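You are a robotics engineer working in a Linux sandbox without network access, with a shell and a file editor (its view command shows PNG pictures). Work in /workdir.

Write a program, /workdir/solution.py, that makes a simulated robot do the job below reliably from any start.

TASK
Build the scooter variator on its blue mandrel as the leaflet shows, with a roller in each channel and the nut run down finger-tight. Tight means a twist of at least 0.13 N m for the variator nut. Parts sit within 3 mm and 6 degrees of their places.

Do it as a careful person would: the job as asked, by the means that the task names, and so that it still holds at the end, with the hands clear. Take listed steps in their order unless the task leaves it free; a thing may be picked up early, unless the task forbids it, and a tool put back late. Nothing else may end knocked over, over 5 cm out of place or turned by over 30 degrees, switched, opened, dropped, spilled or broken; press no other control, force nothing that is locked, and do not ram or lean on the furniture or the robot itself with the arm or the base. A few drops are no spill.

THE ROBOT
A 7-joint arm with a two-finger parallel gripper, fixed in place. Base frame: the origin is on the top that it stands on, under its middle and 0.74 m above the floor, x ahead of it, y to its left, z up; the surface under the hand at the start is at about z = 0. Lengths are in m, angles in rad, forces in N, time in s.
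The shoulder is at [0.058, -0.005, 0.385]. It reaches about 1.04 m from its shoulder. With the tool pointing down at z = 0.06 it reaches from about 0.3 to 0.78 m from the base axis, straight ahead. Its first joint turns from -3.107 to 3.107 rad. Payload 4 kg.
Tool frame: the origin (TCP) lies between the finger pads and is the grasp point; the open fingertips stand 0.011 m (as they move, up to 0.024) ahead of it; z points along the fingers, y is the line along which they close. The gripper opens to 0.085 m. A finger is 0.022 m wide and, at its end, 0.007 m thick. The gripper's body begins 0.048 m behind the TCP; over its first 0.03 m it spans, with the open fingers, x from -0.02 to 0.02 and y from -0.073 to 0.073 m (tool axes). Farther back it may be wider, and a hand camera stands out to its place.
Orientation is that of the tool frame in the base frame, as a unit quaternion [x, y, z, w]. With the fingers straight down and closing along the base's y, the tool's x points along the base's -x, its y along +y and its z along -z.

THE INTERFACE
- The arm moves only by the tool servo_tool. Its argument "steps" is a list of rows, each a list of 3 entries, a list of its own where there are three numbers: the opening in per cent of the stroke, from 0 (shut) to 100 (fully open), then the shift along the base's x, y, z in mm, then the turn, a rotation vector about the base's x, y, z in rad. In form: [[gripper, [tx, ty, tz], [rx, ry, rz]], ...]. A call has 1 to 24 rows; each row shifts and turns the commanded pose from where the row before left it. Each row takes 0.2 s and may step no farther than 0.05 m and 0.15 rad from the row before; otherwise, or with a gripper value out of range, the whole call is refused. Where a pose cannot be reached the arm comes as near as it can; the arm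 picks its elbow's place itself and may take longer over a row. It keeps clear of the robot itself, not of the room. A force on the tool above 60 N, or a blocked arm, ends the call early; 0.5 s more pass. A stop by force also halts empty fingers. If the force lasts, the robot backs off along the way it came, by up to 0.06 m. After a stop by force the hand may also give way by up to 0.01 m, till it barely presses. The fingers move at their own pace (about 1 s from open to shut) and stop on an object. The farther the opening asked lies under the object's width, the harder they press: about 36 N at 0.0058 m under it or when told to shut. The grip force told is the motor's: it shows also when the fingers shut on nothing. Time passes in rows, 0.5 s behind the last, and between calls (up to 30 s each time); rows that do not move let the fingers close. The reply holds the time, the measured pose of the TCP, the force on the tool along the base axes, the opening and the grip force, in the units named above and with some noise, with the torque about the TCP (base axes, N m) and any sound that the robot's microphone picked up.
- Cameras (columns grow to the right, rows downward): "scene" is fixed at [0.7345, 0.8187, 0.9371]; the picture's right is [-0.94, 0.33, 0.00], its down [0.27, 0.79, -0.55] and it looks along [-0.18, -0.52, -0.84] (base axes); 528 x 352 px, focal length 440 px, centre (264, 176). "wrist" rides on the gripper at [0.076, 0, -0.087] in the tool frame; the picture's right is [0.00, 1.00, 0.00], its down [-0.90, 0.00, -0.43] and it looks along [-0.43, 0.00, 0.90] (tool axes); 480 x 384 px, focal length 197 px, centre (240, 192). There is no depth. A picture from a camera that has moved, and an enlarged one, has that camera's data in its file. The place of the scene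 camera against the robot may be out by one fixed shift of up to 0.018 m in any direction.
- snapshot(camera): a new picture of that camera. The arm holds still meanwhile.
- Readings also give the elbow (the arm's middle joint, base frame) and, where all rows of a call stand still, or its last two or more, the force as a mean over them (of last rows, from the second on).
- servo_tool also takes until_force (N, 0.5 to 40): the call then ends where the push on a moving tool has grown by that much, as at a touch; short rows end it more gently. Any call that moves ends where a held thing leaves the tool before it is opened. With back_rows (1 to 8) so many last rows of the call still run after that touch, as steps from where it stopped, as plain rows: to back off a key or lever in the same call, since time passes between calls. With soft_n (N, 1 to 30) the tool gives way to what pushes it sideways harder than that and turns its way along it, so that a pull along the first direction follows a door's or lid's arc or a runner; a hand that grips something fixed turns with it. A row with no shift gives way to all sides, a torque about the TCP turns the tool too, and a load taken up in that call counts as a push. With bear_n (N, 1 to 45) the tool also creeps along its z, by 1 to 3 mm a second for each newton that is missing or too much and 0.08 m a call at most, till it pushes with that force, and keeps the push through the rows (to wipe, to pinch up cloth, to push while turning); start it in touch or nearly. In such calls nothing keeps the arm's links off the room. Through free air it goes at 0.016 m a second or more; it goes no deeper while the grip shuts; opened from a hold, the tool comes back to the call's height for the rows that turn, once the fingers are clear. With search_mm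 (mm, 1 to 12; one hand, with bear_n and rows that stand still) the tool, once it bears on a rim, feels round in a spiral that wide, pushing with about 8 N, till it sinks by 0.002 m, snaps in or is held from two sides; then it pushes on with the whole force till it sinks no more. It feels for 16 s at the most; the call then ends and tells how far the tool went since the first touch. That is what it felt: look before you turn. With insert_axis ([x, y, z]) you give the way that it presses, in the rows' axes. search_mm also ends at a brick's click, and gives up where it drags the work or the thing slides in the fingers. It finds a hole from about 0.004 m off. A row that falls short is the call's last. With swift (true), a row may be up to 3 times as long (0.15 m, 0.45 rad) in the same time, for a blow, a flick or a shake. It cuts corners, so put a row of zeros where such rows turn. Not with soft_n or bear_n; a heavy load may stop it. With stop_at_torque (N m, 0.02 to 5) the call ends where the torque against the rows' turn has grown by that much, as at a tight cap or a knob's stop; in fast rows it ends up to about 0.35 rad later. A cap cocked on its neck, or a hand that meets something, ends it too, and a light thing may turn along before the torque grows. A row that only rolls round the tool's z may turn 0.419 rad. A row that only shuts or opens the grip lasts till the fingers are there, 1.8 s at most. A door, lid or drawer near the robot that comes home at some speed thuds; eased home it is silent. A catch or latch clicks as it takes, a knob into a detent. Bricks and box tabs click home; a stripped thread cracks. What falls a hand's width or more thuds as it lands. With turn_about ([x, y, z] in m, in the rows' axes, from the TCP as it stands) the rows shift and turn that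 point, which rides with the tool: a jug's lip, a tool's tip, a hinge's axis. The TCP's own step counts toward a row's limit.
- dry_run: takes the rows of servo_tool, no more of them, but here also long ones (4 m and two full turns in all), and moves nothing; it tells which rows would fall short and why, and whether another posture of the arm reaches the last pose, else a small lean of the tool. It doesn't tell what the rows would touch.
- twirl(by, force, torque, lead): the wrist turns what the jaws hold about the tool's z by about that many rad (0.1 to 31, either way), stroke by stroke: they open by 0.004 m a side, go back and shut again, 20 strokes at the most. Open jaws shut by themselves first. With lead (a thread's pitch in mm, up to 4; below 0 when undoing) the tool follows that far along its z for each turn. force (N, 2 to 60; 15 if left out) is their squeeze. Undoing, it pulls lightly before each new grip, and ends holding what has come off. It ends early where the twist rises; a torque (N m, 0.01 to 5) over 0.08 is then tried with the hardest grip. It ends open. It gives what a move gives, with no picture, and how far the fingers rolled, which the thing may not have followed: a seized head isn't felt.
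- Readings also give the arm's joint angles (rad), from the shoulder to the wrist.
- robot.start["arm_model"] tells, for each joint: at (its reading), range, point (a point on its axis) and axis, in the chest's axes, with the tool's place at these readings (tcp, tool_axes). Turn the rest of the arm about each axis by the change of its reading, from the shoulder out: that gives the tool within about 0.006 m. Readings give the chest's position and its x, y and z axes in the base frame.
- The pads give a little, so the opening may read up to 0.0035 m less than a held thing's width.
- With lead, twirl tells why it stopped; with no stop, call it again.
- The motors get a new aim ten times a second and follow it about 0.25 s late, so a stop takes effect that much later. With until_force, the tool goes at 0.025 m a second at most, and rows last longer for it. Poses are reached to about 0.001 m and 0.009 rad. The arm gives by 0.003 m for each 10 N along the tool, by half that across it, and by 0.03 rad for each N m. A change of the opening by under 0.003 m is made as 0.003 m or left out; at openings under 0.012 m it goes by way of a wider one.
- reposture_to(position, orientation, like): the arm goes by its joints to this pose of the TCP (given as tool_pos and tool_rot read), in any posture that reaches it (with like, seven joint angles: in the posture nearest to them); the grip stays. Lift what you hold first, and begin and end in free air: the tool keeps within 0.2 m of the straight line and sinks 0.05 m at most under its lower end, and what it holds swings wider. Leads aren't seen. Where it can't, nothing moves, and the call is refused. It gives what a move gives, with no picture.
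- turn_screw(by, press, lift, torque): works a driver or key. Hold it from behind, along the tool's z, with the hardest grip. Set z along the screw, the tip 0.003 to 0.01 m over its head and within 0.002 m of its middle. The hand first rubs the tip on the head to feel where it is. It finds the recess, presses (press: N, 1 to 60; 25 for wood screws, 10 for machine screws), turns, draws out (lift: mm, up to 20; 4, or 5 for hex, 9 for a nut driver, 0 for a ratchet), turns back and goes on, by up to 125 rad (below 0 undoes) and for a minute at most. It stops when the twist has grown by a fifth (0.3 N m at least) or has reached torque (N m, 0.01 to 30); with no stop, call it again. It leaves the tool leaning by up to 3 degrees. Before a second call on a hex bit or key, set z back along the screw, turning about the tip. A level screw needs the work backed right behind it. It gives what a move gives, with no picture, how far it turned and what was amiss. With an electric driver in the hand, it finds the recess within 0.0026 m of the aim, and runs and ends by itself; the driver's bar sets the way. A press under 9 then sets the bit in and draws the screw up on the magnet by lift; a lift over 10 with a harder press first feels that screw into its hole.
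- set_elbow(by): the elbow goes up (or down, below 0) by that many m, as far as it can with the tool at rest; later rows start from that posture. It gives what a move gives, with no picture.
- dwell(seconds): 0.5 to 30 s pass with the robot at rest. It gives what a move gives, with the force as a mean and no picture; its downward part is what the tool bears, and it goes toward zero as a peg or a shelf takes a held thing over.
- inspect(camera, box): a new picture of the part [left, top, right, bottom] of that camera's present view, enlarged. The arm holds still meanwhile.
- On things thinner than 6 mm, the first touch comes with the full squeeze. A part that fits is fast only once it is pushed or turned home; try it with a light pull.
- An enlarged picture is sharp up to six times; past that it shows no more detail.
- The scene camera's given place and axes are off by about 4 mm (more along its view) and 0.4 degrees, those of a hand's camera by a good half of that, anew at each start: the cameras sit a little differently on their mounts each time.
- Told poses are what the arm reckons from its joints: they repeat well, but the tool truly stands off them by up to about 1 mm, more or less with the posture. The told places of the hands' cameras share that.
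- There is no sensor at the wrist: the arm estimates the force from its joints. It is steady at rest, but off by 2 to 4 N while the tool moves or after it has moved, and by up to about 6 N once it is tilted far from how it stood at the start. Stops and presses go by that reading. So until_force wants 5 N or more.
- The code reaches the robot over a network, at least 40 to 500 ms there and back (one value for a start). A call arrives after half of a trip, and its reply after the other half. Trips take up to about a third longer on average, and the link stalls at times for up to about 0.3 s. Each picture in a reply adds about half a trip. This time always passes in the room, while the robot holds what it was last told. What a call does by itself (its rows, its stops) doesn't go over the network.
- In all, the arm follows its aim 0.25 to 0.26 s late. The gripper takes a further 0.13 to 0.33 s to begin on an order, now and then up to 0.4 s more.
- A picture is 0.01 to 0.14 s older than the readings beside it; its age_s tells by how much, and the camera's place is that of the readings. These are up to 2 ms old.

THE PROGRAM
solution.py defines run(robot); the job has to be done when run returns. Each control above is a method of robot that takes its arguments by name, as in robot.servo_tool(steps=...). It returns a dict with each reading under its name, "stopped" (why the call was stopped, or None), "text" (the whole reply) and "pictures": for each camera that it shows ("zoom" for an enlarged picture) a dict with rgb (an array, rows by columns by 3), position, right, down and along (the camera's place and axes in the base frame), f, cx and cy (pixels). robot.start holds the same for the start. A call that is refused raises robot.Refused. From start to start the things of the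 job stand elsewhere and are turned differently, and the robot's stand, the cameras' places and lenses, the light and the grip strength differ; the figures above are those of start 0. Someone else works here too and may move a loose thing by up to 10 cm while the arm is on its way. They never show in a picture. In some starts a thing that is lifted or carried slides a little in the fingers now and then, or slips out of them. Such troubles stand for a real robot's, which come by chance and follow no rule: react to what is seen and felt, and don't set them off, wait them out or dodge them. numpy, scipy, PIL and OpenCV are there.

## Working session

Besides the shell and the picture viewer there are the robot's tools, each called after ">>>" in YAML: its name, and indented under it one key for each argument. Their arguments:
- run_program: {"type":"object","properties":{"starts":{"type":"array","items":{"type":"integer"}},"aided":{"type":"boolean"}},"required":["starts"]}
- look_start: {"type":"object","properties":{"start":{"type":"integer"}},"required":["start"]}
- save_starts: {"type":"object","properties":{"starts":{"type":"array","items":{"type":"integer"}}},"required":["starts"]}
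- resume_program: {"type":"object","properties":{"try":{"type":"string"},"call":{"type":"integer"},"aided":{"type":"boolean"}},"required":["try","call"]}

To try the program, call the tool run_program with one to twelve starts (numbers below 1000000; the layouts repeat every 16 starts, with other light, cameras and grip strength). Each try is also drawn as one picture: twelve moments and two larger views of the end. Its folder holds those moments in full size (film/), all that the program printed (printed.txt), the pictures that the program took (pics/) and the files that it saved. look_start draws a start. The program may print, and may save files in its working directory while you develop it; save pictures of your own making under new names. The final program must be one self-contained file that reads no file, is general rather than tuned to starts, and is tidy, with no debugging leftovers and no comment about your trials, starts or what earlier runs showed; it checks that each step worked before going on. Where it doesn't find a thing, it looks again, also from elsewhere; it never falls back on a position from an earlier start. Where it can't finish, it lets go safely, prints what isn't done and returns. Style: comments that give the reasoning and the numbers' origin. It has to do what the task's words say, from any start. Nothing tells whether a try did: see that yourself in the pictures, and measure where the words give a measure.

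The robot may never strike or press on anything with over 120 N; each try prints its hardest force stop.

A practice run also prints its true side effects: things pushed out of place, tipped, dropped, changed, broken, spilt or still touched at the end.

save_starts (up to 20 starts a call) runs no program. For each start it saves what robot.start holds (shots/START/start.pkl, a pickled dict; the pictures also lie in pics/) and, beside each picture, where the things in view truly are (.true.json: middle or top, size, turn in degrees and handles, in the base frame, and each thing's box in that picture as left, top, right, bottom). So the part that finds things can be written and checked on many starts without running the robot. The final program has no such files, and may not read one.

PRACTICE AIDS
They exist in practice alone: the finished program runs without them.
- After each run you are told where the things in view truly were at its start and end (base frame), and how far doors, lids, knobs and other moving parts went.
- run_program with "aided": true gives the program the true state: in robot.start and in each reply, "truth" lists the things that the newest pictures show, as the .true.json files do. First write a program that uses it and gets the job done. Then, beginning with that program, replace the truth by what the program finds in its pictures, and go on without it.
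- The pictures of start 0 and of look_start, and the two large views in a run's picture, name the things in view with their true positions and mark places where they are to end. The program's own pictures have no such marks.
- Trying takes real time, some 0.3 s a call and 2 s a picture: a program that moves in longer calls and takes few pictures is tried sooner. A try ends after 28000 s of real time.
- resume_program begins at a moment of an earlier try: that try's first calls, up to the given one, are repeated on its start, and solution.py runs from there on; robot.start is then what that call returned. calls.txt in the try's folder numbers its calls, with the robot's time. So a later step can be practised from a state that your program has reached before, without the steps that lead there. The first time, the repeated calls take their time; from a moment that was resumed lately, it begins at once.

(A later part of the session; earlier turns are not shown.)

```bash
cd /workdir && cat src/50_bench.py src/60_grips.py
```

```text
# ---------------------------------------------------------------------------------------------
# The bench: what lies where, and where there is room for the hand
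# ---------------------------------------------------------------------------------------------

# How a part looks from above: the radius of the largest circle in its patch of colour (mm), its
# chroma less the bench's, its log lightness less the bench's, and the patch's height (mm).
LOOKS = {DOG: (21.6, -0.20, 0.26, -0.21, 8), FINNED: (58.1, -0.21, 0.24, 0.40, 10),
         SHIM: (14.7, 0.12, -0.28, 0.27, 15), BOSS: (13.2, -0.19, 0.20, 0.25, 25),
         SLIDING: (60.2, -0.20, 0.24, 0.07, 23), ROLLER: (10.5, -0.05, -0.55, 0.34, 11),
         RAMP: (41.0, -0.05, -0.32, 0.31, 5), GUIDE: (7.5, 0.50, 0.16, 0.13, 11),
         COLLAR: (12.6, -0.55, 0.54, 0.08, 10), WASHER: (14.6, -0.21, 0.20, 0.55, 15),
         NUT: (11.7, -0.04, -0.31, 0.07, 8)}
BENCH_CHROMA = np.array([0.22, -0.21])   # the brown top in neutral light; measured anew in a run
WALL = 0.34                              # the leaflets' stands are about 0.3 m high


def misfit(part, features):
    """How unlike the part a patch is, in squared spreads."""
    expected = np.array(LOOKS[part][:4])
    return float((((features - expected) / [1.2 + 0.05 * expected[0], 0.09, 0.1, 0.2]) ** 2).sum())


def drum(centre, radius, height):
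    """Points round an upright cylinder that stands on the bench."""
    return np.array([[*(centre + radius * heading(k * np.pi / 8))[:2], z]
                     for k in range(16) for z in (0, height)])


class Sighting:
    """A patch of colour on the bench that may be a part, averaged over the pictures that show it."""

    def __init__(self, p, features, weight):
        self.p, self.features, self.weight = p, features, weight
        self.alone = 1.0        # the share of bare bench round it
        self.setbacks = 0

    @property
    def kind(self):
        return min(LOOKS, key=lambda part: misfit(part, self.features))

    @property
    def height(self):
        return self.kind.height + (0.014 if self.kind in (SHIM, WASHER) else 0.005)

    def merge(self, other):
        self.weight += other.weight
        self.alone = max(self.alone, other.alone)
        self.p = self.p + (other.p - self.p) * other.weight / self.weight
        self.features = self.features + (other.features - self.features) * other.weight / self.weight


class Bench:
    """Sightings of loose things, and a height map of everything else."""

    ORIGIN, CELL, CELLS = np.array([-0.7, -0.8]), 0.004, 480
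    LEVELS = np.r_[0, 0.008, 0.017, np.arange(0.03, 0.155, 0.015), 0.2, 0.25, 0.3, WALL]

    def __init__(self):
        self.chroma = BENCH_CHROMA
        self.sightings = []
        self.gaps = None

    def learn_colour(self, pictures):
        chroma = np.vstack([picture.chroma[::4, ::4].reshape(-1, 2) for picture in pictures])
        for radius in (0.2, 0.12, 0.08):
            self.chroma = np.median(chroma[np.linalg.norm(chroma - self.chroma, axis=1) < radius], 0)

    def bare(self, picture, coolest, also=False):
        """The pixels that show the bench, with its shadows and wooden racks. coolest bounds the
        shift toward grey: sheen on the bench reaches 0.12, the wall in shade begins at 0.08."""
        red, blue = np.moveaxis(cv2.GaussianBlur(picture.chroma, (0, 0), 0.8) - self.chroma, 2, 0)
        labels = ndimage.label(((np.hypot(red, blue) < 0.17) & (blue - red < coolest * 1.41)) | also)[0]
        # Small brown patches are drawings on the leaflets.
        return (labels > 0) & (np.bincount(labels.ravel())[labels] > 3000)

    @staticmethod
    def hues(colour):
        """Masks of the parts' colours, from the chroma less the bench's."""
        red, blue = colour[..., 0], colour[..., 1]
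        cool = (blue - red) / 1.41
        return {"blue": (cool > 0.5) & (blue > 0.25), "red": (red > 0.25) & (blue > -0.1),
                "yellow": (blue < -0.19) & (red > -0.3),
                "grey": (cool > 0.13) & (cool < 0.5) & (blue > 0.45 * cool)}

    def sight(self, picture, known=()):
        """Brings the sightings up to date. known are bodies that aren't loose parts."""
        cell, cells, z = 0.0015, 600, 0.012
        origin = picture.camera.p[:2] - cell * cells / 2
        hand = [picture.tool.apply(box_corners(*box)) for box in hand_boxes(picture.width)[:8]]
        layers = np.dstack([picture.chroma - self.chroma, np.log(picture.smooth.mean(2) + 4),
                            ~picture.silhouette([*hand, *known]), picture.smooth.max(2) > 245,
                            self.bare(picture, 0.12)])
        grid = picture.on_grid(layers, origin, cell, cells, z)
        framed, shown, glare = grid[..., 2] > 1.4, grid[..., 3] > 0.99, grid[..., 4] > 0.5
        bare, hues = grid[..., 5] > 0.5, self.hues(grid)
        rows, columns = np.indices(bare.shape)

        def surroundings(centre, radius):
            u, v = np.round(centre).astype(int)
            reach = int(1.4 * radius + 12)
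            window = np.s_[max(v - reach, 0):max(v + reach, 0), max(u - reach, 0):max(u + reach, 0)]
            return window, np.hypot(columns[window] - u, rows[window] - v)

        empty = bare & shown & ~glare        # glare can bleach metal to the bench's hue
        for old in self.sightings[:]:
            radius = old.features[0] * MM / cell
            at = picture.on_plane(picture.project(old.p), z)[:2]
            window, distance = surroundings((at - origin) / cell, radius)
            inside = distance < radius
            if inside.sum() > 2.5 * radius ** 2 and empty[window][inside].mean() > 0.85:
                self.sightings.remove(old)
        taken = []
        for mask in hues.values():
            for centre, radius in inscribed_circles(mask & shown, cell):
                window, distance = surroundings(centre, radius)
                inside = (distance < radius - 0.5) & mask[window]
                # The ramp plate's rim lies 13 mm outside the circle between its notches.
                rim = radius + (9 if radius * cell > 0.03 and mask is hues["yellow"] else 1)
                ring = (np.abs(distance - rim - 5) < 2) & shown[window]
                bench, other = ring & bare[window], ring & (mask | hues["grey"])[window]
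                # A part has bare bench round it, unlike a leaflet's corner or its drawings.
                if (inside.sum() < 5 or not framed[window][distance < radius + 2].all()
                        or bench.sum() < max(0.35 * ring.sum(), 20, 2 * other.sum())
                        or any(np.linalg.norm(centre - c) < r + 0.5 * radius for c, r in taken)):
                    continue
                features = np.r_[radius * cell / MM, np.median(grid[window][inside][:, :3], 0)]
                features[3] -= np.median(grid[window][bench][:, 2])
                new = Sighting(np.r_[origin + centre * cell, z], features, 0.0)
                if misfit(new.kind, features) < 16:
                    taken.append((centre, radius))
                    new.p = picture.on_plane(picture.project(new.p), LOOKS[new.kind][4] * MM)
                    way = picture.camera.p - new.p
                    # Near and steep views without glare count most.
                    new.weight = (way[2] / (way @ way)) ** 4 * (1.1 - glare[window][inside].mean())
                    new.alone = bench.sum() / ring.sum()
                    self.add(new)

    def add(self, new):
        for old in self.sightings:
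            if (flat_distance(old.p, new.p) < 0.008 + 0.4 * new.features[0] * MM
                    and np.linalg.norm(old.features[1:3] - new.features[1:3]) < 0.3):
                return old.merge(new)
        self.sightings.append(new)

    def forget(self, point, radius):
        self.sightings = [old for old in self.sightings if flat_distance(old.p, point) > radius]

    def candidates(self, part):
        """The sightings that may be this part, likeliest first."""
        def doubt(sighting):
            own = misfit(part, sighting.features)
            return (2 * own - misfit(sighting.kind, sighting.features) + 10 * (1 - sighting.alone)
                    + 2 * sighting.setbacks)

        return sorted((s for s in self.sightings if misfit(part, s.features) < 16), key=doubt)

    def chart(self, pictures, known):
        """Wherever a picture shows bare bench, the line of sight is free. So each cell is as high
        as the lowest level that such a line crosses, and a cell that none crosses is a wall."""
        grid = self.ORIGIN, self.CELL, self.CELLS
        heights = np.full((self.CELLS,) * 2, WALL)
        votes = np.zeros((3, *heights.shape))
        loose = [drum(s.p, s.kind.radius + 0.005, s.height) for s in self.sightings
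                 if s.alone > 0.85]
        for picture in pictures:
            colour = cv2.GaussianBlur(picture.chroma, (0, 0), 0.8) - self.chroma
            accounted = picture.silhouette([*known, *loose])
            free = ndimage.binary_erosion(self.bare(picture, 0.07, accounted), border_value=1)
            for level in self.LEVELS[self.LEVELS < 0.16]:
                crossed = picture.on_grid(free, *grid, level) > 0.9
                heights[crossed] = np.minimum(heights[crossed], level)
            # Racks are nearly the bench's colour, and what lies on them can be seen past.
            wood = (colour[..., 1] < -0.07) & (colour[..., 0] < 0.06) & ~accounted
            for vote, mask, level in zip(votes, (free | True, wood, ~free), (0.01, 0.005, 0.014)):
                vote += picture.on_grid(mask, *grid, level)
        for vote, height in zip(votes[1:], self.LEVELS[1:]):
            heights = np.maximum(heights, height * (vote > 0.6 * votes[0] + 0.1))
        # Most walls are leaflets, which lean back by 20 degrees, or just the bench's edge.
        leaning = np.minimum(heights, np.maximum(self.spacing(heights > 0.02) / np.tan(20 * DEG), 0.017))
        self.heights = heights  # dbg
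        self.gaps = [np.array([self.spacing(chart <= level) for level in self.LEVELS])
                     for chart in (heights, leaning)]

    def spacing(self, mask):
        """For each cell, the distance to the nearest one outside the mask."""
        steps = cv2.distanceTransform(mask.astype(np.uint8), cv2.DIST_L2, 5)
        return np.clip((steps - 0.5) * self.CELL, 0, 1)

    def gap(self, points, leaning=False):
        """The least level distance from the points to anything on the map."""
        column, row = np.clip(np.round((points[:, :2] - self.ORIGIN) / self.CELL).astype(int),
                              0, self.CELLS - 1).T
        level = np.maximum(np.searchsorted(self.LEVELS, points[:, 2]) - 1, 0)
        return float(self.gaps[leaning][level, row, column].min())


def inscribed_circles(mask, cell):
    """Centres and radii (in cells) of the locally largest circles in the mask, largest first.
    They tell touching things apart. Bores, up to 800 mm^2, are filled in first."""
    holes = ndimage.label(~mask)[0]
    filled = mask | (np.bincount(holes.ravel())[holes] * cell ** 2 < 8e-4)
    depth = cv2.distanceTransform(filled.astype(np.uint8), cv2.DIST_L2, 5)
    smooth = cv2.GaussianBlur(depth, (0, 0), 1.5)
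    peaks = (smooth >= cv2.dilate(smooth, np.ones((5, 5)))) & (depth * cell > 0.005)
    peaks &= depth * cell < 0.07
    return [(np.array([u, v]), float(depth[v, u]))
            for v, u in sorted(np.argwhere(peaks), key=lambda at: -smooth[tuple(at)])]


# ---------------------------------------------------------------------------------------------
# How the parts lie and how they are held
# ---------------------------------------------------------------------------------------------

ON_SIDE = turn([0, np.pi / 2, 0])
UPSIDE_DOWN = turn([np.pi, 0, 0])
REST_HEIGHT = 0.014

# How high over a part's underside the fingers end, best first (mm). The large parts are wider
# than the jaws and are held by their hubs; shim and washer stand out over their rails.
FINGER_FLOORS = {DOG: (1.5, 4), FINNED: (21.5,), SHIM: (-4,), BOSS: (15,), SLIDING: (23.2,),
                 ROLLER: (1.5, 5), RAMP: (7.8,), GUIDE: (8.5,), COLLAR: (2, 5), WASHER: (-3,),
                 NUT: (4.5,)}
GRIP_WIDTHS = {DOG: 45.4, FINNED: 30.2, SHIM: 30.2, BOSS: 24, SLIDING: 36.2, ROLLER: 20,
               RAMP: 30.2, GUIDE: 18, COLLAR: 26, WASHER: 28.2, NUT: 22}


def stances(part):
    """The ways in which the part can lie, the usual one first."""
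    attitudes = {ROLLER: [ON_SIDE, np.eye(3)], BOSS: [np.eye(3), ON_SIDE],
                 COLLAR: [np.eye(3), ON_SIDE], NUT: [np.eye(3), UPSIDE_DOWN],
                 GUIDE: [np.eye(3), UPSIDE_DOWN, ON_SIDE, turn([np.pi / 2, 0, 0]),
                         turn([-np.pi / 2, 0, 0])]}
    poses = [part.stance(R) for R in attitudes.get(part, [np.eye(3)])]
    return [upright(REST_HEIGHT * UP), *poses] if part in (SHIM, WASHER) else poses


def righted(part, pose):
    """Rings and the dog are the same either way up: the description whose z points upward."""
    if part in (DOG, SHIM, BOSS, COLLAR, WASHER, ROLLER) and pose.R[2, 2] < 0:
        return pose @ Pose(2 * part.middle, UPSIDE_DOWN)
    return pose


def quarter_turns(part, pose):
    """How many quarter turns the part lacks to lie as it is built in."""
    turns = int(round(righted(part, pose).lean / (np.pi / 2)))
    return 1 - turns if part is ROLLER else turns


def closing_lines(part, pose):
    """The level directions along which the jaws can close on the part, each with its width."""
    width = GRIP_WIDTHS[part] * MM
    if part is GUIDE:
        lines = [(pose.R[:, 1], width), (pose.R[:, 0], 0.014)]
    elif abs(pose.R[2, 2]) > 0.7:
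        lines = [(heading(pose.yaw + angle), width)
                 for angle in np.arange(0, np.pi - 0.01, part.period if part in (DOG, NUT) else 15 * DEG)]
    else:
        lines = [(np.cross(UP, pose.R[:, 2]), width)]
        lines += [(pose.R[:, 2], part.height)] if part is ROLLER else []
    return [(bearing(line), width) for line, width in lines if abs(line[2]) < 0.5]


def fingertips_at(point, yaw, tilt, width):
    """The tool pose that has the middle of the fingertips at the point."""
    R = tool_axes(yaw, tilt)
    return Pose(point - tip_z(width) * R[:, 2], R)


def pinch(fit, yaw, tilt, width, floor, reach=np.inf):
    """The tool pose whose pads end at height floor and cover the part's middle. Tilted pads touch
    it near their lowest corner; their other corner goes at most reach beyond the middle."""
    sine, cosine = abs(np.sin(tilt)), np.cos(tilt)
    inset = min(PAD_HALF_WIDTH * cosine, 0.0025 * cosine / max(sine, 1e-6))
    ahead = min(2 * PAD_HALF_WIDTH * cosine - inset, reach) - PAD_HALF_WIDTH * cosine
    tips = fit.middle + np.sign(tilt) * ahead * heading(yaw)
    return fingertips_at(np.array([*tips[:2], floor + PAD_HALF_WIDTH * sine]), yaw, tilt, width)


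class Grip:
    """A way to take a part: the tool's pose, the part's width there, and the turn about the
    closing line that is to follow before it is set down again (None if it is built in as held)."""

    def __init__(self, tool, width, cost, turn_over=None):
        self.tool, self.width, self.cost, self.turn_over = tool, width, cost, turn_over
        self.opening = width + 0.012


def grips(fit):
    """All grips on the part where it lies, with a cost for being less sure than the best."""
    part, pose = fit.part, righted(fit.part, fit.pose)
    outline = pose.apply(part.corners)
    bottom, lacking = outline[:, 2].min(), quarter_turns(part, pose)
    for line, width in closing_lines(part, pose):
        proper = lacking == 0 and np.isclose(width, part.height if part is ROLLER else GRIP_WIDTHS[part] * MM)
        for yaw in (line + np.pi / 2, line - np.pi / 2):
            for tilt in np.arange(-42, 59, 5) * DEG + 2 * DEG:
                if proper and part is ROLLER:
                    # Its middle lies on the tool's axis, so that any tilt will do for the channel.
                    for cost, depth in enumerate((0.004, 0.0015)):
                        tips = fit.middle + depth * tool_axes(yaw, tilt)[:, 2]
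                        yield Grip(fingertips_at(tips, yaw, tilt, width), width, 0.4 * cost)
                elif lacking == 0:
                    for cost, floor in enumerate(FINGER_FLOORS[part]):
                        tool = pinch(fit, yaw, tilt, width, max(bottom + floor * MM, 0.0004))
                        yield Grip(tool, width, 0.4 * cost, None if proper else 0.0)
                elif abs(tilt) > 30 * DEG:
                    # The side that the fingers point to comes to lie below.
                    ahead = np.sign(tilt) * heading(yaw)
                    turned = pose.turned(np.cross(UP, ahead) * np.pi / 2, fit.middle)
                    if quarter_turns(part, turned) < lacking:
                        reach = ((outline - fit.middle) @ ahead).max() - 0.002
                        tool = pinch(fit, yaw, tilt, width, bottom + 0.002, reach)
                        yield Grip(tool, width, 0.0, -np.sign(tilt) * np.pi / 2)
```

```bash
cd /workdir && cat src/70_job.py
```

```text
# ---------------------------------------------------------------------------------------------
# Getting about, looking, taking and putting down
# ---------------------------------------------------------------------------------------------

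TRAVEL_HEIGHTS = (0.23, 0.31, 0.4)   # of the TCP: over the shaft, or if need be over a leaflet
HOVER = 0.045            # the last look at a part is taken from so far over the grip
TOUCH = 7.0              # N; the force estimate wanders by up to 4 N in a move
DETOUR = 4.0             # the cost of setting a part down and taking it anew
SURE = 0.5               # the share of its edges that a part has to show
ON_BENCH = (0.01, 0.01, 0.0004, 0.004, 0.004, 0.3)      # spreads of a fit: x, y, z and turns


class Hand:
    """The arm and its camera, with what is known of the bench."""

    def __init__(self, robot):
        self.arm = Arm(robot)
        self.eye, self.bench = Eye(self.arm), Bench()
        self.mandrel = None
        self.built = []          # (part, pose) of all that sits on the mandrel
        self.held = None         # a Fit in the tool frame
        self.grip = None
        self.balked = []         # tool poses of grips that came to nothing

    def fixed(self):
        return [(MANDREL, self.mandrel), *self.built] if self.mandrel else []

    def bodies(self):
        """The mandrel and what is built on it, as convex bodies with 3 mm to spare."""
        if not self.mandrel:
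            return []
        plate = self.mandrel.apply(box_corners((-0.064, -0.047, 0), (0.064, 0.047, 0.012)))
        stack = [pose.apply(drum(np.zeros(3), part.radius + 0.003, part.height))
                 for part, pose in self.built]
        return [plate, drum(self.mandrel.p, 0.011, 0.15), *stack]

    def obstacles(self, spare=None):
        """What the hand has to clear on its way down to the bench, but for the part spared."""
        things = [(MANDREL, self.mandrel)] if self.mandrel else []
        things += [(cylinder(part.radius, pose.p[2] + part.height), upright(pose.p * [1, 1, 0]))
                   for part, pose in self.built if part not in (ROLLER, GUIDE)]
        for sighting in self.bench.sightings:
            if not spare or flat_distance(sighting.p, spare.middle) > spare.part.radius + 0.004:
                radius = sighting.kind.radius + (0.002 if sighting.kind is ROLLER else 0)
                things.append((cylinder(radius, sighting.height), upright(sighting.p * [1, 1, 0])))
        return things

    def crowding(self, tool, width, things):
        """0 where the hand has ample room, more where it has less, infinite where it would touch."""
        points = tool.apply(hand_points(width))
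        if points[:, 2].min() < 0 or self.arm.posture(tool) is None:
            return np.inf
        gap, cost = 1.0, 0.0
        if self.bench.gaps:
            gap = self.bench.gap(points) - 0.002
            if gap <= 0:
                gap, cost = self.bench.gap(points, leaning=True) - 0.002, 3.0
        for part, pose in things:
            near = points[points[:, 2] < pose.p[2] + part.height + 0.012]
            if gap > 0 and len(near) and flat_distance(tool.p, pose.p) < 0.4:
                gap = min(gap, part.distance(pose.local(near)).min() - 0.0005)
        return cost + 2 * max(1 - gap / 0.012, 0) ** 2 if gap > 0 else np.inf

    def awkwardness(self, tool):
        """A small cost for postures far from the plain one."""
        yaw, tilt = tool_angles(tool.R)
        return 0.3 * (wrap(yaw - self.arm.polar(tool.p)[1]) / np.pi) ** 2

    def within_reach(self, tool):
        above = self.arm.overhead(tool, TRAVEL_HEIGHTS[0])
        return bool(above) and self.arm.posture(tool) is not None and self.arm.reaches(tool)

    def aloft(self, tool):
        """Whether the hand and what it holds are over the shaft and clear of the leaflets."""
        points = tool.apply(hand_points(self.arm.width))
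        if self.held:
            points = np.vstack([points, (tool @ self.held.pose).apply(self.held.part.corners)])
        return (points[:, 2].min() > MANDREL.height + 0.015
                and (not self.bench.gaps or self.bench.gap(points, leaning=True) > 0.01))

    def travel(self, goal):
        """Straight up, across by the joints and straight down to the goal."""
        above = None
        for height in TRAVEL_HEIGHTS:
            above = self.arm.overhead(goal, height) or above
            if not above:
                raise Setback("the place is out of reach")
            self.rise(height)
            if all(map(self.aloft, self.arm.way_to(self.arm.posture(above)))):
                break
        self.arrive(self.arm.swing(above), above)
        if np.linalg.norm(above.p - goal.p) > 0.001:
            self.go(goal)

    def rise(self, height, step=0.03):
        tool = self.arm.tool
        if tool.p[2] < height - 0.005:
            self.go(self.arm.overhead(tool, height) or tool.shifted(UP * (height - tool.p[2])),
                    step=step)

    def go(self, goal, step=0.03):
        self.arrive(self.arm.move(goal, step=step), goal)

    def arrive(self, stopped, goal):
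        miss = self.arm.tool.inverse() @ goal
        log('  go t', self.arm.reading['time'], 'miss', (self.arm.tool.p - goal.p) / MM, Rotation.from_matrix(miss.R).magnitude() / DEG, 'j', self.arm.joints, 'z', goal.p[2], stopped or '')  # dbg
        if self.held and not self.holding():
            raise Setback("it slipped out")
        if stopped:
            raise Setback(stopped)
        if np.linalg.norm(miss.p) > 0.006 or Rotation.from_matrix(miss.R).magnitude() > 3 * DEG:
            raise Setback("the arm fell short of its aim")

    def lower(self, goal, force=TOUCH):
        """Moves gently to the goal. Returns how far short of it something was touched, or 0."""
        stopped = self.arm.move(goal, step=0.005, until_force=force)
        log('  lower', (stopped or '')[:60], 'miss', (self.arm.tool.p - goal.p) / MM, self.arm.reading['ft_force'])  # dbg
        self.arrive(None, self.arm.tool if stopped else goal)
        return self.arm.tool.p[2] - goal.p[2] if stopped else 0.0

    def holding(self):
        """The pads give by up to 3.5 mm; empty jaws go on shutting."""
        return self.arm.width > self.grip.width - 0.004

    def view(self, point, slant, distance, side=0.0):
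        """Brings the camera to see the point from that distance, about so far from the vertical,
        and if it can from that side (0 is the robot's)."""
        azimuth, things = self.arm.polar(point)[1], self.obstacles()
        options = []
        for swing, tilt, off in itertools.product(range(-135, 136, 45), range(-25, 46, 10), (0, 14, 28)):
            R = tool_axes(azimuth + swing * DEG, tilt * DEG)
            angle = (tilt + off) * DEG - CAMERA_DIP
            along = np.sin(angle) * heading(azimuth + swing * DEG) - np.cos(angle) * UP
            wanted = np.sin(slant) * heading(azimuth + side) - np.cos(slant) * UP
            cost = 5 * np.linalg.norm(along - wanted) + abs(swing) / 200 + abs(tilt - 10) / 100 + off / 100
            options.append((cost, Pose(point - distance * along - R @ CAMERA_AT, R)))
        for _, tool in sorted(options, key=lambda option: option[0]):
            if self.crowding(tool, self.arm.width, things) < 0.01 and self.within_reach(tool):
                return self.travel(tool)
        raise Setback("there is no room to look at it")

    def glance(self):
        picture = self.eye.wide()
        self.bench.sight(picture, self.bodies())
        return picture

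    def sweep(self, azimuth, spread, twist=0.0):
        """Takes overlapping pictures from 0.52 m up, in three arcs about the robot."""
        pictures = []
        for ring, (radius, tilt, step) in enumerate(((0.33, 0, 32), (0.46, 10, 22), (0.58, 18, 17))):
            count = int(spread * (1 - 0.2 * ring) / (step * DEG) + 0.5)
            for k in range(-count, count + 1)[::1 - 2 * (ring % 2)]:
                at = azimuth + k * step * DEG + twist / 3
                R = tool_axes(at + twist, tilt * DEG)
                tool = Pose(self.arm.at_polar(radius, at, 0.52) - R @ CAMERA_AT, R)
                if self.within_reach(tool):
                    with suppress(Setback):      # a picture from short of the aim will do as well
                        self.travel(tool)
                    pictures.append(self.glance())
        return pictures

    def measure(self, pictures, part, near, reach):
        """Fits the part, lying in any of its ways, within reach of a point."""
        fits = []
        for rank, stance in enumerate(stances(part)):
            start = stance.shifted(near * [1, 1, 0])
            seen_at = pictures[-1].on_plane(pictures[-1].project(near), start.apply(part.middle)[2])
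            start = start.shifted((seen_at - near) * [1, 1, 0])
            guesses = spun(part, start, None if abs(stance.R[2, 2]) > 0.7 else part.period or np.pi)
            for guess in search(pictures[-1], part, guesses, reach, self.fixed()):
                fit = refine(pictures, part, guess, ON_BENCH, self.fixed())
                fit.worth -= 0.1 * abs(fit.worth) * (rank > 0)
                fits.append(fit)
        return best_fit(fits) or Fit(part, upright(near))

    def find(self, part):
        """Returns the part's sighting, its fit and the picture that this came from."""
        for round_ in range(4):
            tried = []
            while len(tried) < 5:
                sighting = next((s for s in self.bench.candidates(part) if s not in tried), None)
                if not sighting:
                    break
                tried.append(sighting)
                self.view(sighting.p, 15 * DEG, 0.33, side=2.0 * (round_ + sighting.setbacks))
                self.glance()
                if sighting not in self.bench.sightings:
                    continue
                picture = self.eye.close(sighting.p, part.radius + 0.03)
                fit = self.measure([picture], part, sighting.p, 0.016)
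                rivals = [self.measure([picture], other, sighting.p, 0.016) for other in LOOKS
                          if other is not part and misfit(other, sighting.features) < misfit(part, sighting.features) + 8]
                dbg('find', picture, fit, self.fixed(), [(r.part.name, round(r.share, 2), round(r.worth, 3)) for r in rivals])  # dbg
                if fit.share > SURE and best_fit([fit, *rivals]) is fit:
                    return sighting, fit, picture
                sighting.setbacks += 1
            self.sweep(self.arm.polar(self.mandrel.p)[1], (55 + 15 * round_) * DEG, (-1) ** round_ * 0.5)
        raise GiveUp(f"no {part.name} was found")

    def choose_grip(self, fit, things, further):
        """The best grip that has room. further gives the cost of building the part in from a
        grip; where that can't be done, the grip only serves to set the part down elsewhere."""
        rated = []
        for grip in sorted(grips(fit), key=self.plain_cost):
            cost = self.plain_cost(grip)
            if len(rated) >= 6 and cost > rated[5][0]:
                break
            if self.crowding(grip.tool, grip.width, things) == np.inf:
                continue
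            crowding, grip.opening = min(
                (self.crowding(grip.tool, grip.width + play, things) + extra, grip.width + play)
                for play, extra in ((0.012, 0), (0.006, 0.5)))
            if crowding == np.inf:
                continue
            if grip.turn_over is None:
                onward = further(grip)
                if onward == np.inf:
                    grip.turn_over, onward = 0.0, DETOUR
                cost += onward
            rated = sorted([*rated, (cost + crowding, grip)], key=lambda pair: pair[0])
        for cost, grip in rated:
            if self.within_reach(grip.tool):
                log('  grip', 'cost', cost, 'yaw/tilt', wrap(tool_angles(grip.tool.R)[0] - self.arm.polar(grip.tool.p)[1]) / DEG, tool_angles(grip.tool.R)[1] / DEG, 'open', grip.opening, 'turn', grip.turn_over, 'r', self.arm.polar(grip.tool.p)[0])  # dbg
                return grip
            self.balked.append(grip.tool)
        return None

    def plain_cost(self, grip):
        tilt = tool_angles(grip.tool.R)[1]
        cost = grip.cost + self.awkwardness(grip.tool)
        cost += 3 * sum(flat_distance(tool.p, grip.tool.p) < 0.015
                        and np.linalg.norm(tool.R - grip.tool.R) < 0.4 for tool in self.balked)
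        if grip.turn_over:
            return cost + abs(abs(tilt) - 45 * DEG)
        return cost + (tilt / (30 * DEG)) ** 2 + DETOUR * (grip.turn_over is not None)

    def take(self, fit, grip):
        """Looks again from just over the part, grips it and lifts it."""
        part = fit.part
        self.balked.append(grip.tool)        # till it has worked
        self.arm.set_width(grip.opening)
        self.travel(grip.tool.shifted(HOVER * UP))
        near = self.eye.close(fit.middle, part.radius + 0.015)
        again = best_fit([refine([near], part, guess, ON_BENCH, self.fixed())
                          for guess in search(near, part, [fit.pose], 0.004, self.fixed(), keep=2)])
        dbg('hover', near, again, self.fixed(), again and (again.middle - fit.middle) / MM)  # dbg
        if not again or again.share < 0.7 * min(fit.share, 0.7):
            raise Setback("it isn't where it was")
        change = again.pose @ fit.pose.inverse()
        if part.period == 0 and abs(fit.pose.R[2, 2]) > 0.7:
            tool = grip.tool.shifted(again.middle - fit.middle)
        else:
            tool = grip.tool.turned(change.yaw * UP, fit.middle).shifted(again.middle - fit.middle)
        self.go(tool.shifted(0.03 * UP))
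        if self.lower(tool) > 0.0015:
            raise Setback("the fingers met something")
        self.grip = grip
        self.arm.set_width(0.0)
        log('  closed', self.arm.width / MM, 'for', grip.width / MM, self.arm.reading['grip_force'])  # dbg
        if not self.holding() or self.arm.width > grip.width + 0.0015:
            raise Setback("the fingers didn't close on it")
        self.balked.pop()
        self.bench.forget(again.middle, part.radius + 0.004)
        pose = self.arm.tool.inverse() @ righted(part, again.pose)
        self.held = Fit(part, pose.shifted([0, -pose.apply(part.middle)[1], 0]))
        self.rise(self.arm.tool.p[2] + HOVER, step=0.012)

    def look_in_hand(self):
        """Measures how the part sits between the fingers, where it may have slid or swung."""
        part, tool = self.held.part, self.arm.tool
        expected = tool @ self.held.pose
        picture = self.eye.close(expected.apply(part.middle), part.radius + 0.01)
        spread = (0.003, 0.003, 0.002, 0.05, 0.05, 0.05)
        fit = best_fit([refine([picture], part, guess, spread, self.fixed())
                        for guess in [expected, *search(picture, part, [expected], 0.006, self.fixed())]])
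        change = picture.tool.inverse() @ fit.pose
        dbg('hand', picture, fit, self.fixed(), (change.apply(part.middle) - self.held.middle) / MM, Rotation.from_matrix(change.R @ self.held.pose.R.T).as_rotvec() / DEG)  # dbg
        if fit.share < 0.35:
            raise Setback("it can't be made out in the fingers")
        self.held = Fit(part, change)
        return picture

    def let_go(self):
        self.arm.set_width(self.grip.width + 0.004)
        self.held = None

    def put_aside(self):
        """Sets the held part down where there is room all round, turned over if its grip says so."""
        part, held = self.held.part, self.held.pose
        tilt = tool_angles(self.grip.tool.R)[1] + (self.grip.turn_over or 0)
        things, options = self.obstacles(), []
        azimuth = self.arm.polar(self.mandrel.p)[1]
        for radius, swing in itertools.product(np.arange(0.32, 0.66, 0.03), np.arange(-0.9, 0.9, 0.06)):
            spot = self.arm.at_polar(radius, azimuth + swing, 0.005)
            room = min(self.bench.gap(spot[None]), flat_distance(spot, self.mandrel.p) - 0.11,
                       *(other.distance(pose.local(spot[None]))[0] for other, pose in things))
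            if room > part.radius + 0.01:
                options.append((min(room - part.radius, 0.06) - 0.05 * abs(radius - 0.5), spot))
        for _, spot in sorted(options, key=lambda option: -option[0]):
            for swing in (0, np.pi / 2, -np.pi / 2):
                R = tool_axes(self.arm.polar(spot)[1] + swing, tilt)
                outline = held.apply(part.corners) @ R.T
                middle = R @ held.apply(part.middle)
                tool = Pose([*(spot - middle)[:2], -outline[:, 2].min()], R)
                if (self.crowding(tool.shifted(0.001 * UP), self.grip.width + 0.005, things) < 1
                        and self.within_reach(tool)):
                    log('  aside', spot, tilt / DEG, swing)  # dbg
                    self.travel(tool.shifted(0.02 * UP))
                    self.lower(tool.shifted(-0.002 * UP))
                    self.let_go()
                    self.bench.add(Sighting(spot, np.array(LOOKS[part][:4]), 1.0))
                    return self.rise(tool.p[2] + HOVER, step=0.012)
        raise GiveUp(f"there is no room to set the {part.name} down")
```

```bash
cd /workdir && cat src/80_job.py; cat dev/hooks.py; cat dev/e7.py; cat resume.sh
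```

```text
# ---------------------------------------------------------------------------------------------
# The job
# ---------------------------------------------------------------------------------------------

# How high over the bench each part's underside sits when it is built in: the mandrel's shoulder
# and then the parts' lengths. The sliding face goes round the boss.
SEATS = {DOG: 0.0245, FINNED: 0.034, SHIM: 0.065, BOSS: 0.067, SLIDING: 0.067, RAMP: 0.098,
         COLLAR: 0.115, WASHER: 0.127, NUT: 0.1295}
# In the sliding face's frame: a roller at the inner end of its channel, and a guide on its post.
ROLLER_SEAT = Pose([0.0277, 0.0075, 0.021], turn([np.pi / 2, 0, 0]))
GUIDE_SEAT = Pose([0.04715, 0, 0.0269])
ON_SHAFT = (0.0005, 0.0005, 0.0003, 0.002, 0.002, 0.05)      # spreads of a fit
THREAD_TOP = 0.144
THREAD_PITCH = 1.75      # mm, M12
NUT_TORQUE = 0.25        # N m; 0.13 is asked for


class Job(Hand):

    def find_mandrel(self):
        azimuth = self.arm.polar(self.arm.tool.p)[1]
        for swing in (0, 0.5, -0.5, 1.0, -1.0, 0.25, -0.25):
            R = tool_axes(azimuth + swing, 12 * DEG)
            tool = Pose(self.arm.at_polar(0.46, azimuth + swing, 0.52) - R @ CAMERA_AT, R)
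            with suppress(Setback):
                self.travel(tool)
            picture, cell = self.eye.wide(), 0.002
            self.bench.learn_colour([picture])
            origin = picture.camera.p[:2] - 250 * cell
            colour = picture.on_grid(picture.chroma - self.bench.chroma, origin, cell, 500, 0.009)
            labels, count = ndimage.label(ndimage.binary_closing(Bench.hues(colour)["blue"], iterations=6))
            fits = []
            for label in range(1, count + 1):
                cells = np.argwhere(labels == label)[:, ::-1].astype(np.float32)
                if 0.005 < len(cells) * cell ** 2 < 0.014:         # the plate covers 0.011 m^2
                    guess = upright([*(origin + np.array(cv2.minAreaRect(cells)[0]) * cell), 0])
                    if picture.shows(drum(guess.p, 0.05, 0.03)).all():
                        fits += [refine([picture], MANDREL, pose, (0.01, 0.01, 0.01, 0.01, 0.01, 1))
                                 for pose in search(picture, MANDREL, spun(MANDREL, guess), 0.015)]
            fit = best_fit(fits)
            dbg('mandrel', picture, fit, (), len(fits))  # dbg
            if fit and fit.share > SURE:
                return upright(fit.pose.p * [1, 1, 0], fit.pose.yaw)
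        raise GiveUp("the mandrel wasn't found")

    def map_bench(self, pictures):
        self.bench.sightings = []
        for picture in pictures:
            picture.camera = picture.told @ self.eye.mount
            self.bench.sight(picture, self.bodies())
        self.bench.chart(pictures, self.bodies())

    def calibrate_camera(self):
        """Looks at the mandrel with the hand turned every way, from near and far."""
        azimuth, pictures, fits = self.arm.polar(self.mandrel.p)[1], [], []
        aim = self.mandrel.p + MANDREL.middle
        for swing, tilt, distance in ((0, 25, 0.27), (70, 25, 0.35), (140, 0, 0.28), (100, 0, 0.22),
                                      (0, 0, 0.35), (0, -15, 0.22), (-100, 0, 0.22), (-140, 0, 0.28),
                                      (-70, 25, 0.35), (0, 10, 0.23)):
            R = tool_axes(azimuth + swing * DEG, tilt * DEG)
            tool = Pose(aim - R @ (CAMERA_AT + distance * self.eye.told.R[:, 2]), R)
            if self.crowding(tool, STROKE, self.obstacles()) > 0 or not self.within_reach(tool):
                continue
            with suppress(Setback):
                self.travel(tool)
            picture = self.eye.close(aim, 0.085)
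            fit = best_fit([refine([picture], MANDREL, pose, (0.01, 0.01, 0.01, 0.01, 0.01, 0.1))
                            for pose in search(picture, MANDREL, [self.mandrel], 0.02)])
            dbg('calib', picture, fit, (), '')  # dbg
            if fit and fit.share > SURE:
                pictures.append(picture)
                fits.append(fit)
        if len(fits) < 4:
            raise GiveUp("the mandrel can't be made out")
        self.eye.mount, self.mandrel = calibrate(pictures, fits)
        log('mount', self.eye.mount.p / MM, Rotation.from_matrix(self.eye.mount.R).as_rotvec() / MM, 'mandrel', self.mandrel.p / MM, self.mandrel.yaw / DEG, len(fits))  # dbg

    def get_bearings(self):
        self.mandrel = self.find_mandrel()
        pictures = self.sweep(self.arm.polar(self.mandrel.p)[1], 55 * DEG)
        self.bench.learn_colour(pictures)
        self.map_bench(pictures)
        self.calibrate_camera()
        self.map_bench(pictures)
        dbg_map(self)  # dbg

    def pose_of(self, part):
        return next((pose for other, pose in self.built if other is part), None)

    def follow_turn(self, pictures):
        """The sliding face and the ramp plate turn freely on the shaft: measures how they stand."""
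        centre = self.mandrel.p
        for part in filter(self.pose_of, (RAMP, SLIDING)):
            others = [(other, pose) for other, pose in self.fixed() if other is not part]
            covered = others + ([(self.held.part, self.arm.tool @ self.held.pose)] if self.held else [])
            yaws = self.pose_of(part).yaw + np.arange(-6, 6.1, 1.5) * DEG
            fit = best_fit([refine(pictures, part, upright([*centre[:2], self.mandrel.p[2] + SEATS[part]], yaw),
                                   ON_SHAFT, covered, reaches=(4, 3, 2)) for yaw in yaws])
            dbg('turn', pictures[-1], fit, covered, wrap(fit.pose.yaw - self.pose_of(part).yaw) / DEG, (fit.pose.p - self.mandrel.p) / MM)  # dbg
            if fit.share > SURE:
                centre = fit.pose.p
                self.built = [*others[1:], (part, upright(centre, fit.pose.yaw))]

    def seats(self, part):
        """The poses in which the part may be built in next."""
        if part in (ROLLER, GUIDE):
            angles = range(30, 360, 60) if part is ROLLER else range(0, 360, 120)
            seats = [self.pose_of(SLIDING) @ upright([0, 0, 0], angle * DEG)
                     @ (ROLLER_SEAT if part is ROLLER else GUIDE_SEAT) for angle in angles]
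            return [seat for seat in seats if all(flat_distance(seat.p, pose.p) > 0.015
                                                  for other, pose in self.built if other is part)]
        if part is SLIDING:
            # The leaflet's view from above has one post over the middle of the plate's far side.
            away = self.mandrel.R[:, 1] * np.sign(self.mandrel.R[:, 1] @ (self.mandrel.p - self.arm.shoulder))
            yaws = bearing(away) + np.arange(3) * 120 * DEG
        elif part is RAMP:
            yaws = self.pose_of(SLIDING).yaw + np.arange(3) * 120 * DEG
        else:
            yaws = np.arange(12) * 30 * DEG
        return [upright(self.mandrel.p + SEATS[part] * UP, yaw) for yaw in yaws]

    def placings(self, part, held, width):
        """For a part held so: (cost, its seat, the tool's pose to let go in), best first."""
        options = []
        for seat in self.seats(part):
            if part is ROLLER:
                # The fingers are too wide for the channel: they stop 1.5 mm over its ribs and as
                # far from the hub, and the roller drops in.
                outward, tools = seat.R[:, 0], []
                tips = seat.apply(part.middle) + 0.0028 * outward + 0.0025 * UP
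                for swing in (0, np.pi):
                    tool = fingertips_at(tips, seat.yaw + swing, 0.0, width)
                    off = (tips - (tool @ held).apply(part.middle)) * [1, 1, 0]
                    tools.append(tool.shifted(off - min(off @ outward, 0.001) * outward))
            else:
                tools = [seat @ held.inverse()]
            for tool in tools:
                points, fall = self.mandrel.local(tool.apply(hand_points(width))), 0.0
                points = points[np.hypot(points[:, 0], points[:, 1]) < 0.02]
                # The palm must not come down on the shaft; the part slides the rest of the way.
                while len(points) and MANDREL.distance(points + fall * UP).min() < 0.0012:
                    fall += 0.002
                tool = tool.shifted((fall + 0.002 * (fall > 0)) * UP)
                cost = self.crowding(tool, width + 0.005, []) + self.awkwardness(tool) + 10 * fall
                if part in (ROLLER, GUIDE) and fall or self.arm.posture(tool.shifted(0.1 * UP)) is None:
                    cost = np.inf
                options.append((cost, seat, tool))
        return sorted(options, key=lambda option: option[0])

    def fetch(self, part):
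        """Ends holding the part so that it can be built in."""
        for _ in range(5):
            sighting, fit, picture = self.find(part)
            things = self.obstacles(spare=fit) + self.rest_under(fit, picture)
            pose = righted(part, fit.pose)

            def further(grip):
                held = grip.tool.inverse() @ pose
                if part is NUT and abs(tool_angles(grip.tool.R)[1]) > 1 * DEG:
                    return np.inf        # it is run down by turning about the tool's own axis
                # In the fingers, a guide shows its place better from the slot's side.
                blind = part is GUIDE and held.R[0, 0] < 0
                return self.placings(part, held, grip.width)[0][0] + 0.6 * blind

            grip = self.choose_grip(fit, things, further)
            if not grip:
                sighting.setbacks += 2
                raise Setback("there is no room for the fingers")
            self.take(fit, grip)
            if grip.turn_over is None:
                return
            self.put_aside()
        raise Setback("it doesn't come to lie right")

    def rest_under(self, fit, picture):
        """Shim and washer lie on two rails, which the fingers have to stay beside."""
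        if fit.part not in (SHIM, WASHER) or fit.pose.p[2] < REST_HEIGHT / 2:
            return []
        cover = [(fit.part, fit.pose)]
        guesses = spun(REST, upright(fit.pose.p * [1, 1, 0]))
        rest = best_fit([refine([picture], REST, pose, ON_BENCH, cover)
                         for pose in search(picture, REST, guesses, 0.003, cover)])
        dbg('rest', picture, rest, cover, rest.pose.yaw / DEG)  # dbg
        return [(REST, rest.pose)]

    def put_in(self):
        """Lowers the held part into its place. Returns that place."""
        part = self.held.part
        _, seat, tool = self.placings(part, self.held.pose, self.grip.width)[0]
        entry = seat.p[2] + 0.015 if part in (ROLLER, GUIDE) else self.mandrel.p[2] + MANDREL.height

        def at_height(tool, z):
            return tool.shifted(UP * (z - (tool @ self.held.pose).p[2]))

        self.travel(at_height(tool, entry + 0.012))
        for attempt in range(7):
            picture, here = self.look_in_hand(), self.arm.tool
            if part in (ROLLER, RAMP, GUIDE):
                self.follow_turn([picture, self.eye.close(self.mandrel.p + 0.1 * UP, 0.06)])
            _, seat, tool = min(
                self.placings(part, self.held.pose, self.grip.width), key=lambda option: (
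                    np.linalg.norm(option[2].R - here.R) + 100 * flat_distance(option[2].p, here.p)))
            # From the third try on the aim goes round by the arm's own error, about 1 mm.
            tool = tool.shifted(0.001 * heading(attempt * 2.5) * (attempt > 1))
            force = min(10 + 3 * attempt, 20) + 5 * (part is GUIDE)
            self.go(at_height(tool, entry + 0.005))
            if part is GUIDE and not self.lower(at_height(tool, entry - 0.0055), force):
                # Once on its post, the guide turns the sliding face to match the plate's notch.
                lag = wrap(self.pose_of(RAMP).yaw - self.pose_of(SLIDING).yaw, RAMP.period)
                tool = tool.turned(lag * UP, self.mandrel.p)
                self.go(at_height(tool, entry - 0.0065))
            lowest = (tool @ self.held.pose).p[2]
            if part is NUT:
                lowest = self.mandrel.p[2] + THREAD_TOP - 0.001
            # What can be led all the way is pressed on its seat; the arm gives 2 mm at 7 N.
            self.lower(tool.shifted(-0.002 * UP * (abs(lowest - seat.p[2]) < 1e-4)), force if part is not NUT else TOUCH)
            reached = (self.arm.tool @ self.held.pose).p[2]
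            log('  reached', (reached - seat.p[2]) / MM, 'over seat; planned', (lowest - seat.p[2]) / MM)  # dbg
            if reached < lowest + 0.002:
                return seat
            self.go(at_height(self.arm.tool, entry + 0.012), step=0.01)
        raise Setback("it won't go into its place")

    def back_off(self):
        """Straight up till the fingertips are over the shaft."""
        self.rise(MANDREL.height + 0.045, step=0.015)

    def check(self, part, seat):
        """Looks for the part in its free seats, from aslant, where height shows. A second look
        is taken from another side. Returns its fit if it sits in one."""
        middle, small = seat.apply(part.middle), part in (ROLLER, GUIDE)
        side = seat.yaw + np.pi - self.arm.polar(middle)[1] if small else 0.0
        for swing in (0, 1.2):
            self.view(middle, (20 if part is ROLLER else 35) * DEG, 0.24, side + swing)
            pictures = [self.eye.close(middle, part.radius + 0.02)]
            if small:
                pictures.append(self.eye.close(self.mandrel.p + 0.1 * UP, 0.06))
                self.follow_turn(pictures)
            fits = []
            for place in self.seats(part)[:None if small else 1]:
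                guesses = [place.shifted(UP * dz * MM) for dz in np.arange(-3, 21, 1.5)]
                if part.period and not small:
                    guesses = [turned for guess in guesses for turned in spun(part, guess)]
                spread = (0.001, 0.001, 0.002, 0.05, 0.05, 0.05) if small else (0.0005, 0.0005, 0.003, 0.01, 0.01, 0.1)
                for guess in search(pictures[0], part, guesses[2:3] if part is ROLLER else guesses, 0.001, self.fixed()):
                    fits.append((refine(pictures[:1], part, guess, spread, self.fixed()), place))
            if fits:
                fit, place = max(fits, key=lambda pair: pair[0].worth)
                off = fit.middle - place.apply(part.middle)
                dbg('check', pictures[0], fit, self.fixed(), off / MM, fit.pose.yaw / DEG)  # dbg
                if fit.share > SURE and np.linalg.norm(off) < 0.003:
                    return upright(place.p, fit.pose.yaw) if part in (SLIDING, RAMP) else place
        return None

    def tighten(self):
        for _ in range(4):
            reply = self.arm.call("twirl", by=31.0, force=15.0, torque=NUT_TORQUE, lead=THREAD_PITCH)
            log('twirl', reply['text'])  # dbg
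            if reply["stopped"]:
                break

    def recover(self):
        """Sets down what is still held, or else frees the fingers, and goes up."""
        for _ in range(3):
            with suppress(Setback):
                if self.held and self.holding():
                    self.back_off()
                    self.put_aside()
                elif self.held:
                    # The first place to look for what has slipped out is right below.
                    self.bench.add(Sighting(self.arm.tool.p * [1, 1, 0], np.array(LOOKS[self.held.part][:4]), 1e-3))
                    self.held = None
                if not self.arm.opening:
                    self.arm.set_width(max(self.arm.width + 0.006, 0.02))
                self.back_off()
                return self.arm.set_width(STROKE)
        raise GiveUp("the arm can't get clear")

    def build_in(self, part):
        for attempt in range(6):
            log('==', part.name, attempt, 't', self.arm.reading['time'])  # dbg
            try:
                self.fetch(part)
                seat = self.put_in()
                if part is NUT:
                    self.tighten()
                self.let_go()
            except Setback as setback:
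                print(f"{part.name}: {setback}")
                log('SETBACK', setback, 'at', self.arm.tool.p / MM)  # dbg
                # What slips out over the mandrel may well have fallen into its place.
                lost = self.held and not self.holding()
                near = flat_distance(self.arm.tool.p, self.mandrel.p) < 0.07
                seat = min(self.seats(part), key=lambda seat: flat_distance(seat.p, self.arm.tool.p)) if lost and near else None
            self.recover()
            with suppress(Setback):
                place = seat and self.check(part, seat)
                if place:
                    return self.built.append((part, place))
        raise GiveUp(f"the {part.name} couldn't be built in")


ORDER = [DOG, FINNED, SHIM, BOSS, SLIDING, *[ROLLER] * 6, RAMP, *[GUIDE] * 3, COLLAR, WASHER, NUT]


def run(robot):
    job = Job(robot)
    try:
        job.get_bearings()
        for part in ORDER:
            job.build_in(part)
        job.rise(TRAVEL_HEIGHTS[1])
        print("The variator is built.")
    except GiveUp as reason:
        print(f"Not finished: {reason}")


# ---- development hooks ----
import time as _time
_N = [0]
def _fmt(x):
    if isinstance(x, np.ndarray): return '[' + ' '.join('%.1f' % v if abs(v) >= 1 or v == 0 else '%.2f' % v for v in x.ravel()) + ']'
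    if isinstance(x, (float, np.floating)): return '%.3g' % x if abs(x) < 100 else '%.0f' % x
    return str(x)
def log(*a):
    with open('log.txt', 'a') as f: f.write(' '.join(_fmt(x) for x in a) + '\n')
def dbg(tag, pic, fit, others, *extra):
    import pickle
    _N[0] += 1
    name = 'd%03d_%s_%s' % (_N[0], tag, fit.part.name.split()[0] if fit else 'none')
    im = pic.rgb.astype(np.uint8).copy()
    if fit:
        P, T = visible_edges(pic, fit.part, fit.pose, others)
        if len(P):
            px, n = edge_normals(pic, fit.pose, P, T); o, su = match_edges(pic, px, n, 3)
            for u, a, b in zip(px, o, su):
                cv2.circle(im, (int(round(u[0])), int(round(u[1]))), 1, (0, 255, 0) if b > 0.5 and abs(a) < 1.6 else (255, 0, 255), -1)
    cv2.imwrite(name + '.jpg', im[..., ::-1])
    pickle.dump(dict(jpg=cv2.imencode('.png', pic.rgb.astype(np.uint8))[1], told=(pic.told.p, pic.told.R), camera=(pic.camera.p, pic.camera.R), tool=(pic.tool.p, pic.tool.R), f=pic.f, centre=pic.centre, width=pic.width,
                     fit=fit and (fit.part.name, fit.pose.p, fit.pose.R), others=[(p.name, w.p, w.R) for p, w in others]), open(name + '.pkl', 'wb'))
    log(' ', name, *((fit.share, 'at', fit.middle / MM) if fit else ()), *extra)
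def dbg_map(job):
    B = job.bench
    im = cv2.applyColorMap((np.sqrt(B.heights / WALL) * 255).astype(np.uint8), cv2.COLORMAP_JET)
    im = cv2.resize(im, None, fx=2, fy=2, interpolation=cv2.INTER_NEAREST)
    for x in B.sightings: cv2.circle(im, tuple(np.round((x.p[:2] - B.ORIGIN) / B.CELL * 2).astype(int).tolist()), int(x.kind.radius / B.CELL * 2), (255, 255, 255), 1)
    cv2.imwrite('map.png', im[::-1][60:760, 250:880])
    log('sightings', [(s.kind.name.split()[0], int(s.p[0] / MM), int(s.p[1] / MM)) for s in B.sightings])
import pickle as _pk, zlib as _zl, io as _io
_CALLS = [0]
_call0 = Arm.call
def _call(self, control, **a):
    _CALLS[0] += 1
    return _call0(self, control, **a)
Arm.call = _call
_PARTS = {p.name: p for p in LOOKS}
def _plain(p): return (p.p, p.R)
_build0 = Job.build_in
def _build(self, part):
    B = self.bench
    st = dict(calls=_CALLS[0], n=_N[0], opening=self.arm.opening, mandrel=_plain(self.mandrel), built=[(p.name, _plain(w)) for p, w in self.built],
              mount=_plain(self.eye.mount), told=_plain(self.eye.told), raw={k: self.eye.raw[k] for k in ('f', 'cx', 'cy')}, chroma=B.chroma,
              gaps=[g.astype(np.float16) for g in B.gaps], sightings=[s.__dict__ for s in B.sightings])
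    open('state_%02d.bin' % len(self.built), 'wb').write(_zl.compress(_pk.dumps(st)))
    log('STATE', len(self.built), 'call', _CALLS[0])
    return _build0(self, part)
Job.build_in = _build
def _resume(path):
    st = _pk.loads(_zl.decompress(open(path, 'rb').read()))
    def eye_init(self, arm):
        self.arm, self.raw, self.told, self.mount = arm, dict(st['raw'], rgb=np.zeros((384, 480, 3))), Pose(*st['told']), Pose(*st['mount'])
    Eye.__init__ = eye_init
    def bearings(self):
        _CALLS[0] = st['calls']; _N[0] = st['n']
        self.arm.opening, self.mandrel = st['opening'], Pose(*st['mandrel'])
        self.built = [(_PARTS[n], Pose(*w)) for n, w in st['built']]
        B = self.bench; B.chroma = st['chroma']; B.gaps = [g.astype(np.float32) for g in st['gaps']]
        for d in st['sightings']:
            s = Sighting(0, 0, 0); s.__dict__.update(d); B.sightings.append(s)
    Job.get_bearings = bearings
    del ORDER[:len(st['built'])]
ORDER=[NUT]
SEATS[NUT]=0.126
#!/bin/sh
# ./resume.sh RUN INDEX [extra.py] -> dev build that goes on from that state; prints the call number
cd /workdir
cat src/*.py dev/hooks.py $3 > solution.py
printf "_resume('/workdir/runs/%s/state_%02d.bin')\n" $1 $2 >> solution.py
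python -m py_compile solution.py && grep "^STATE $2 " runs/$1/log.txt
```

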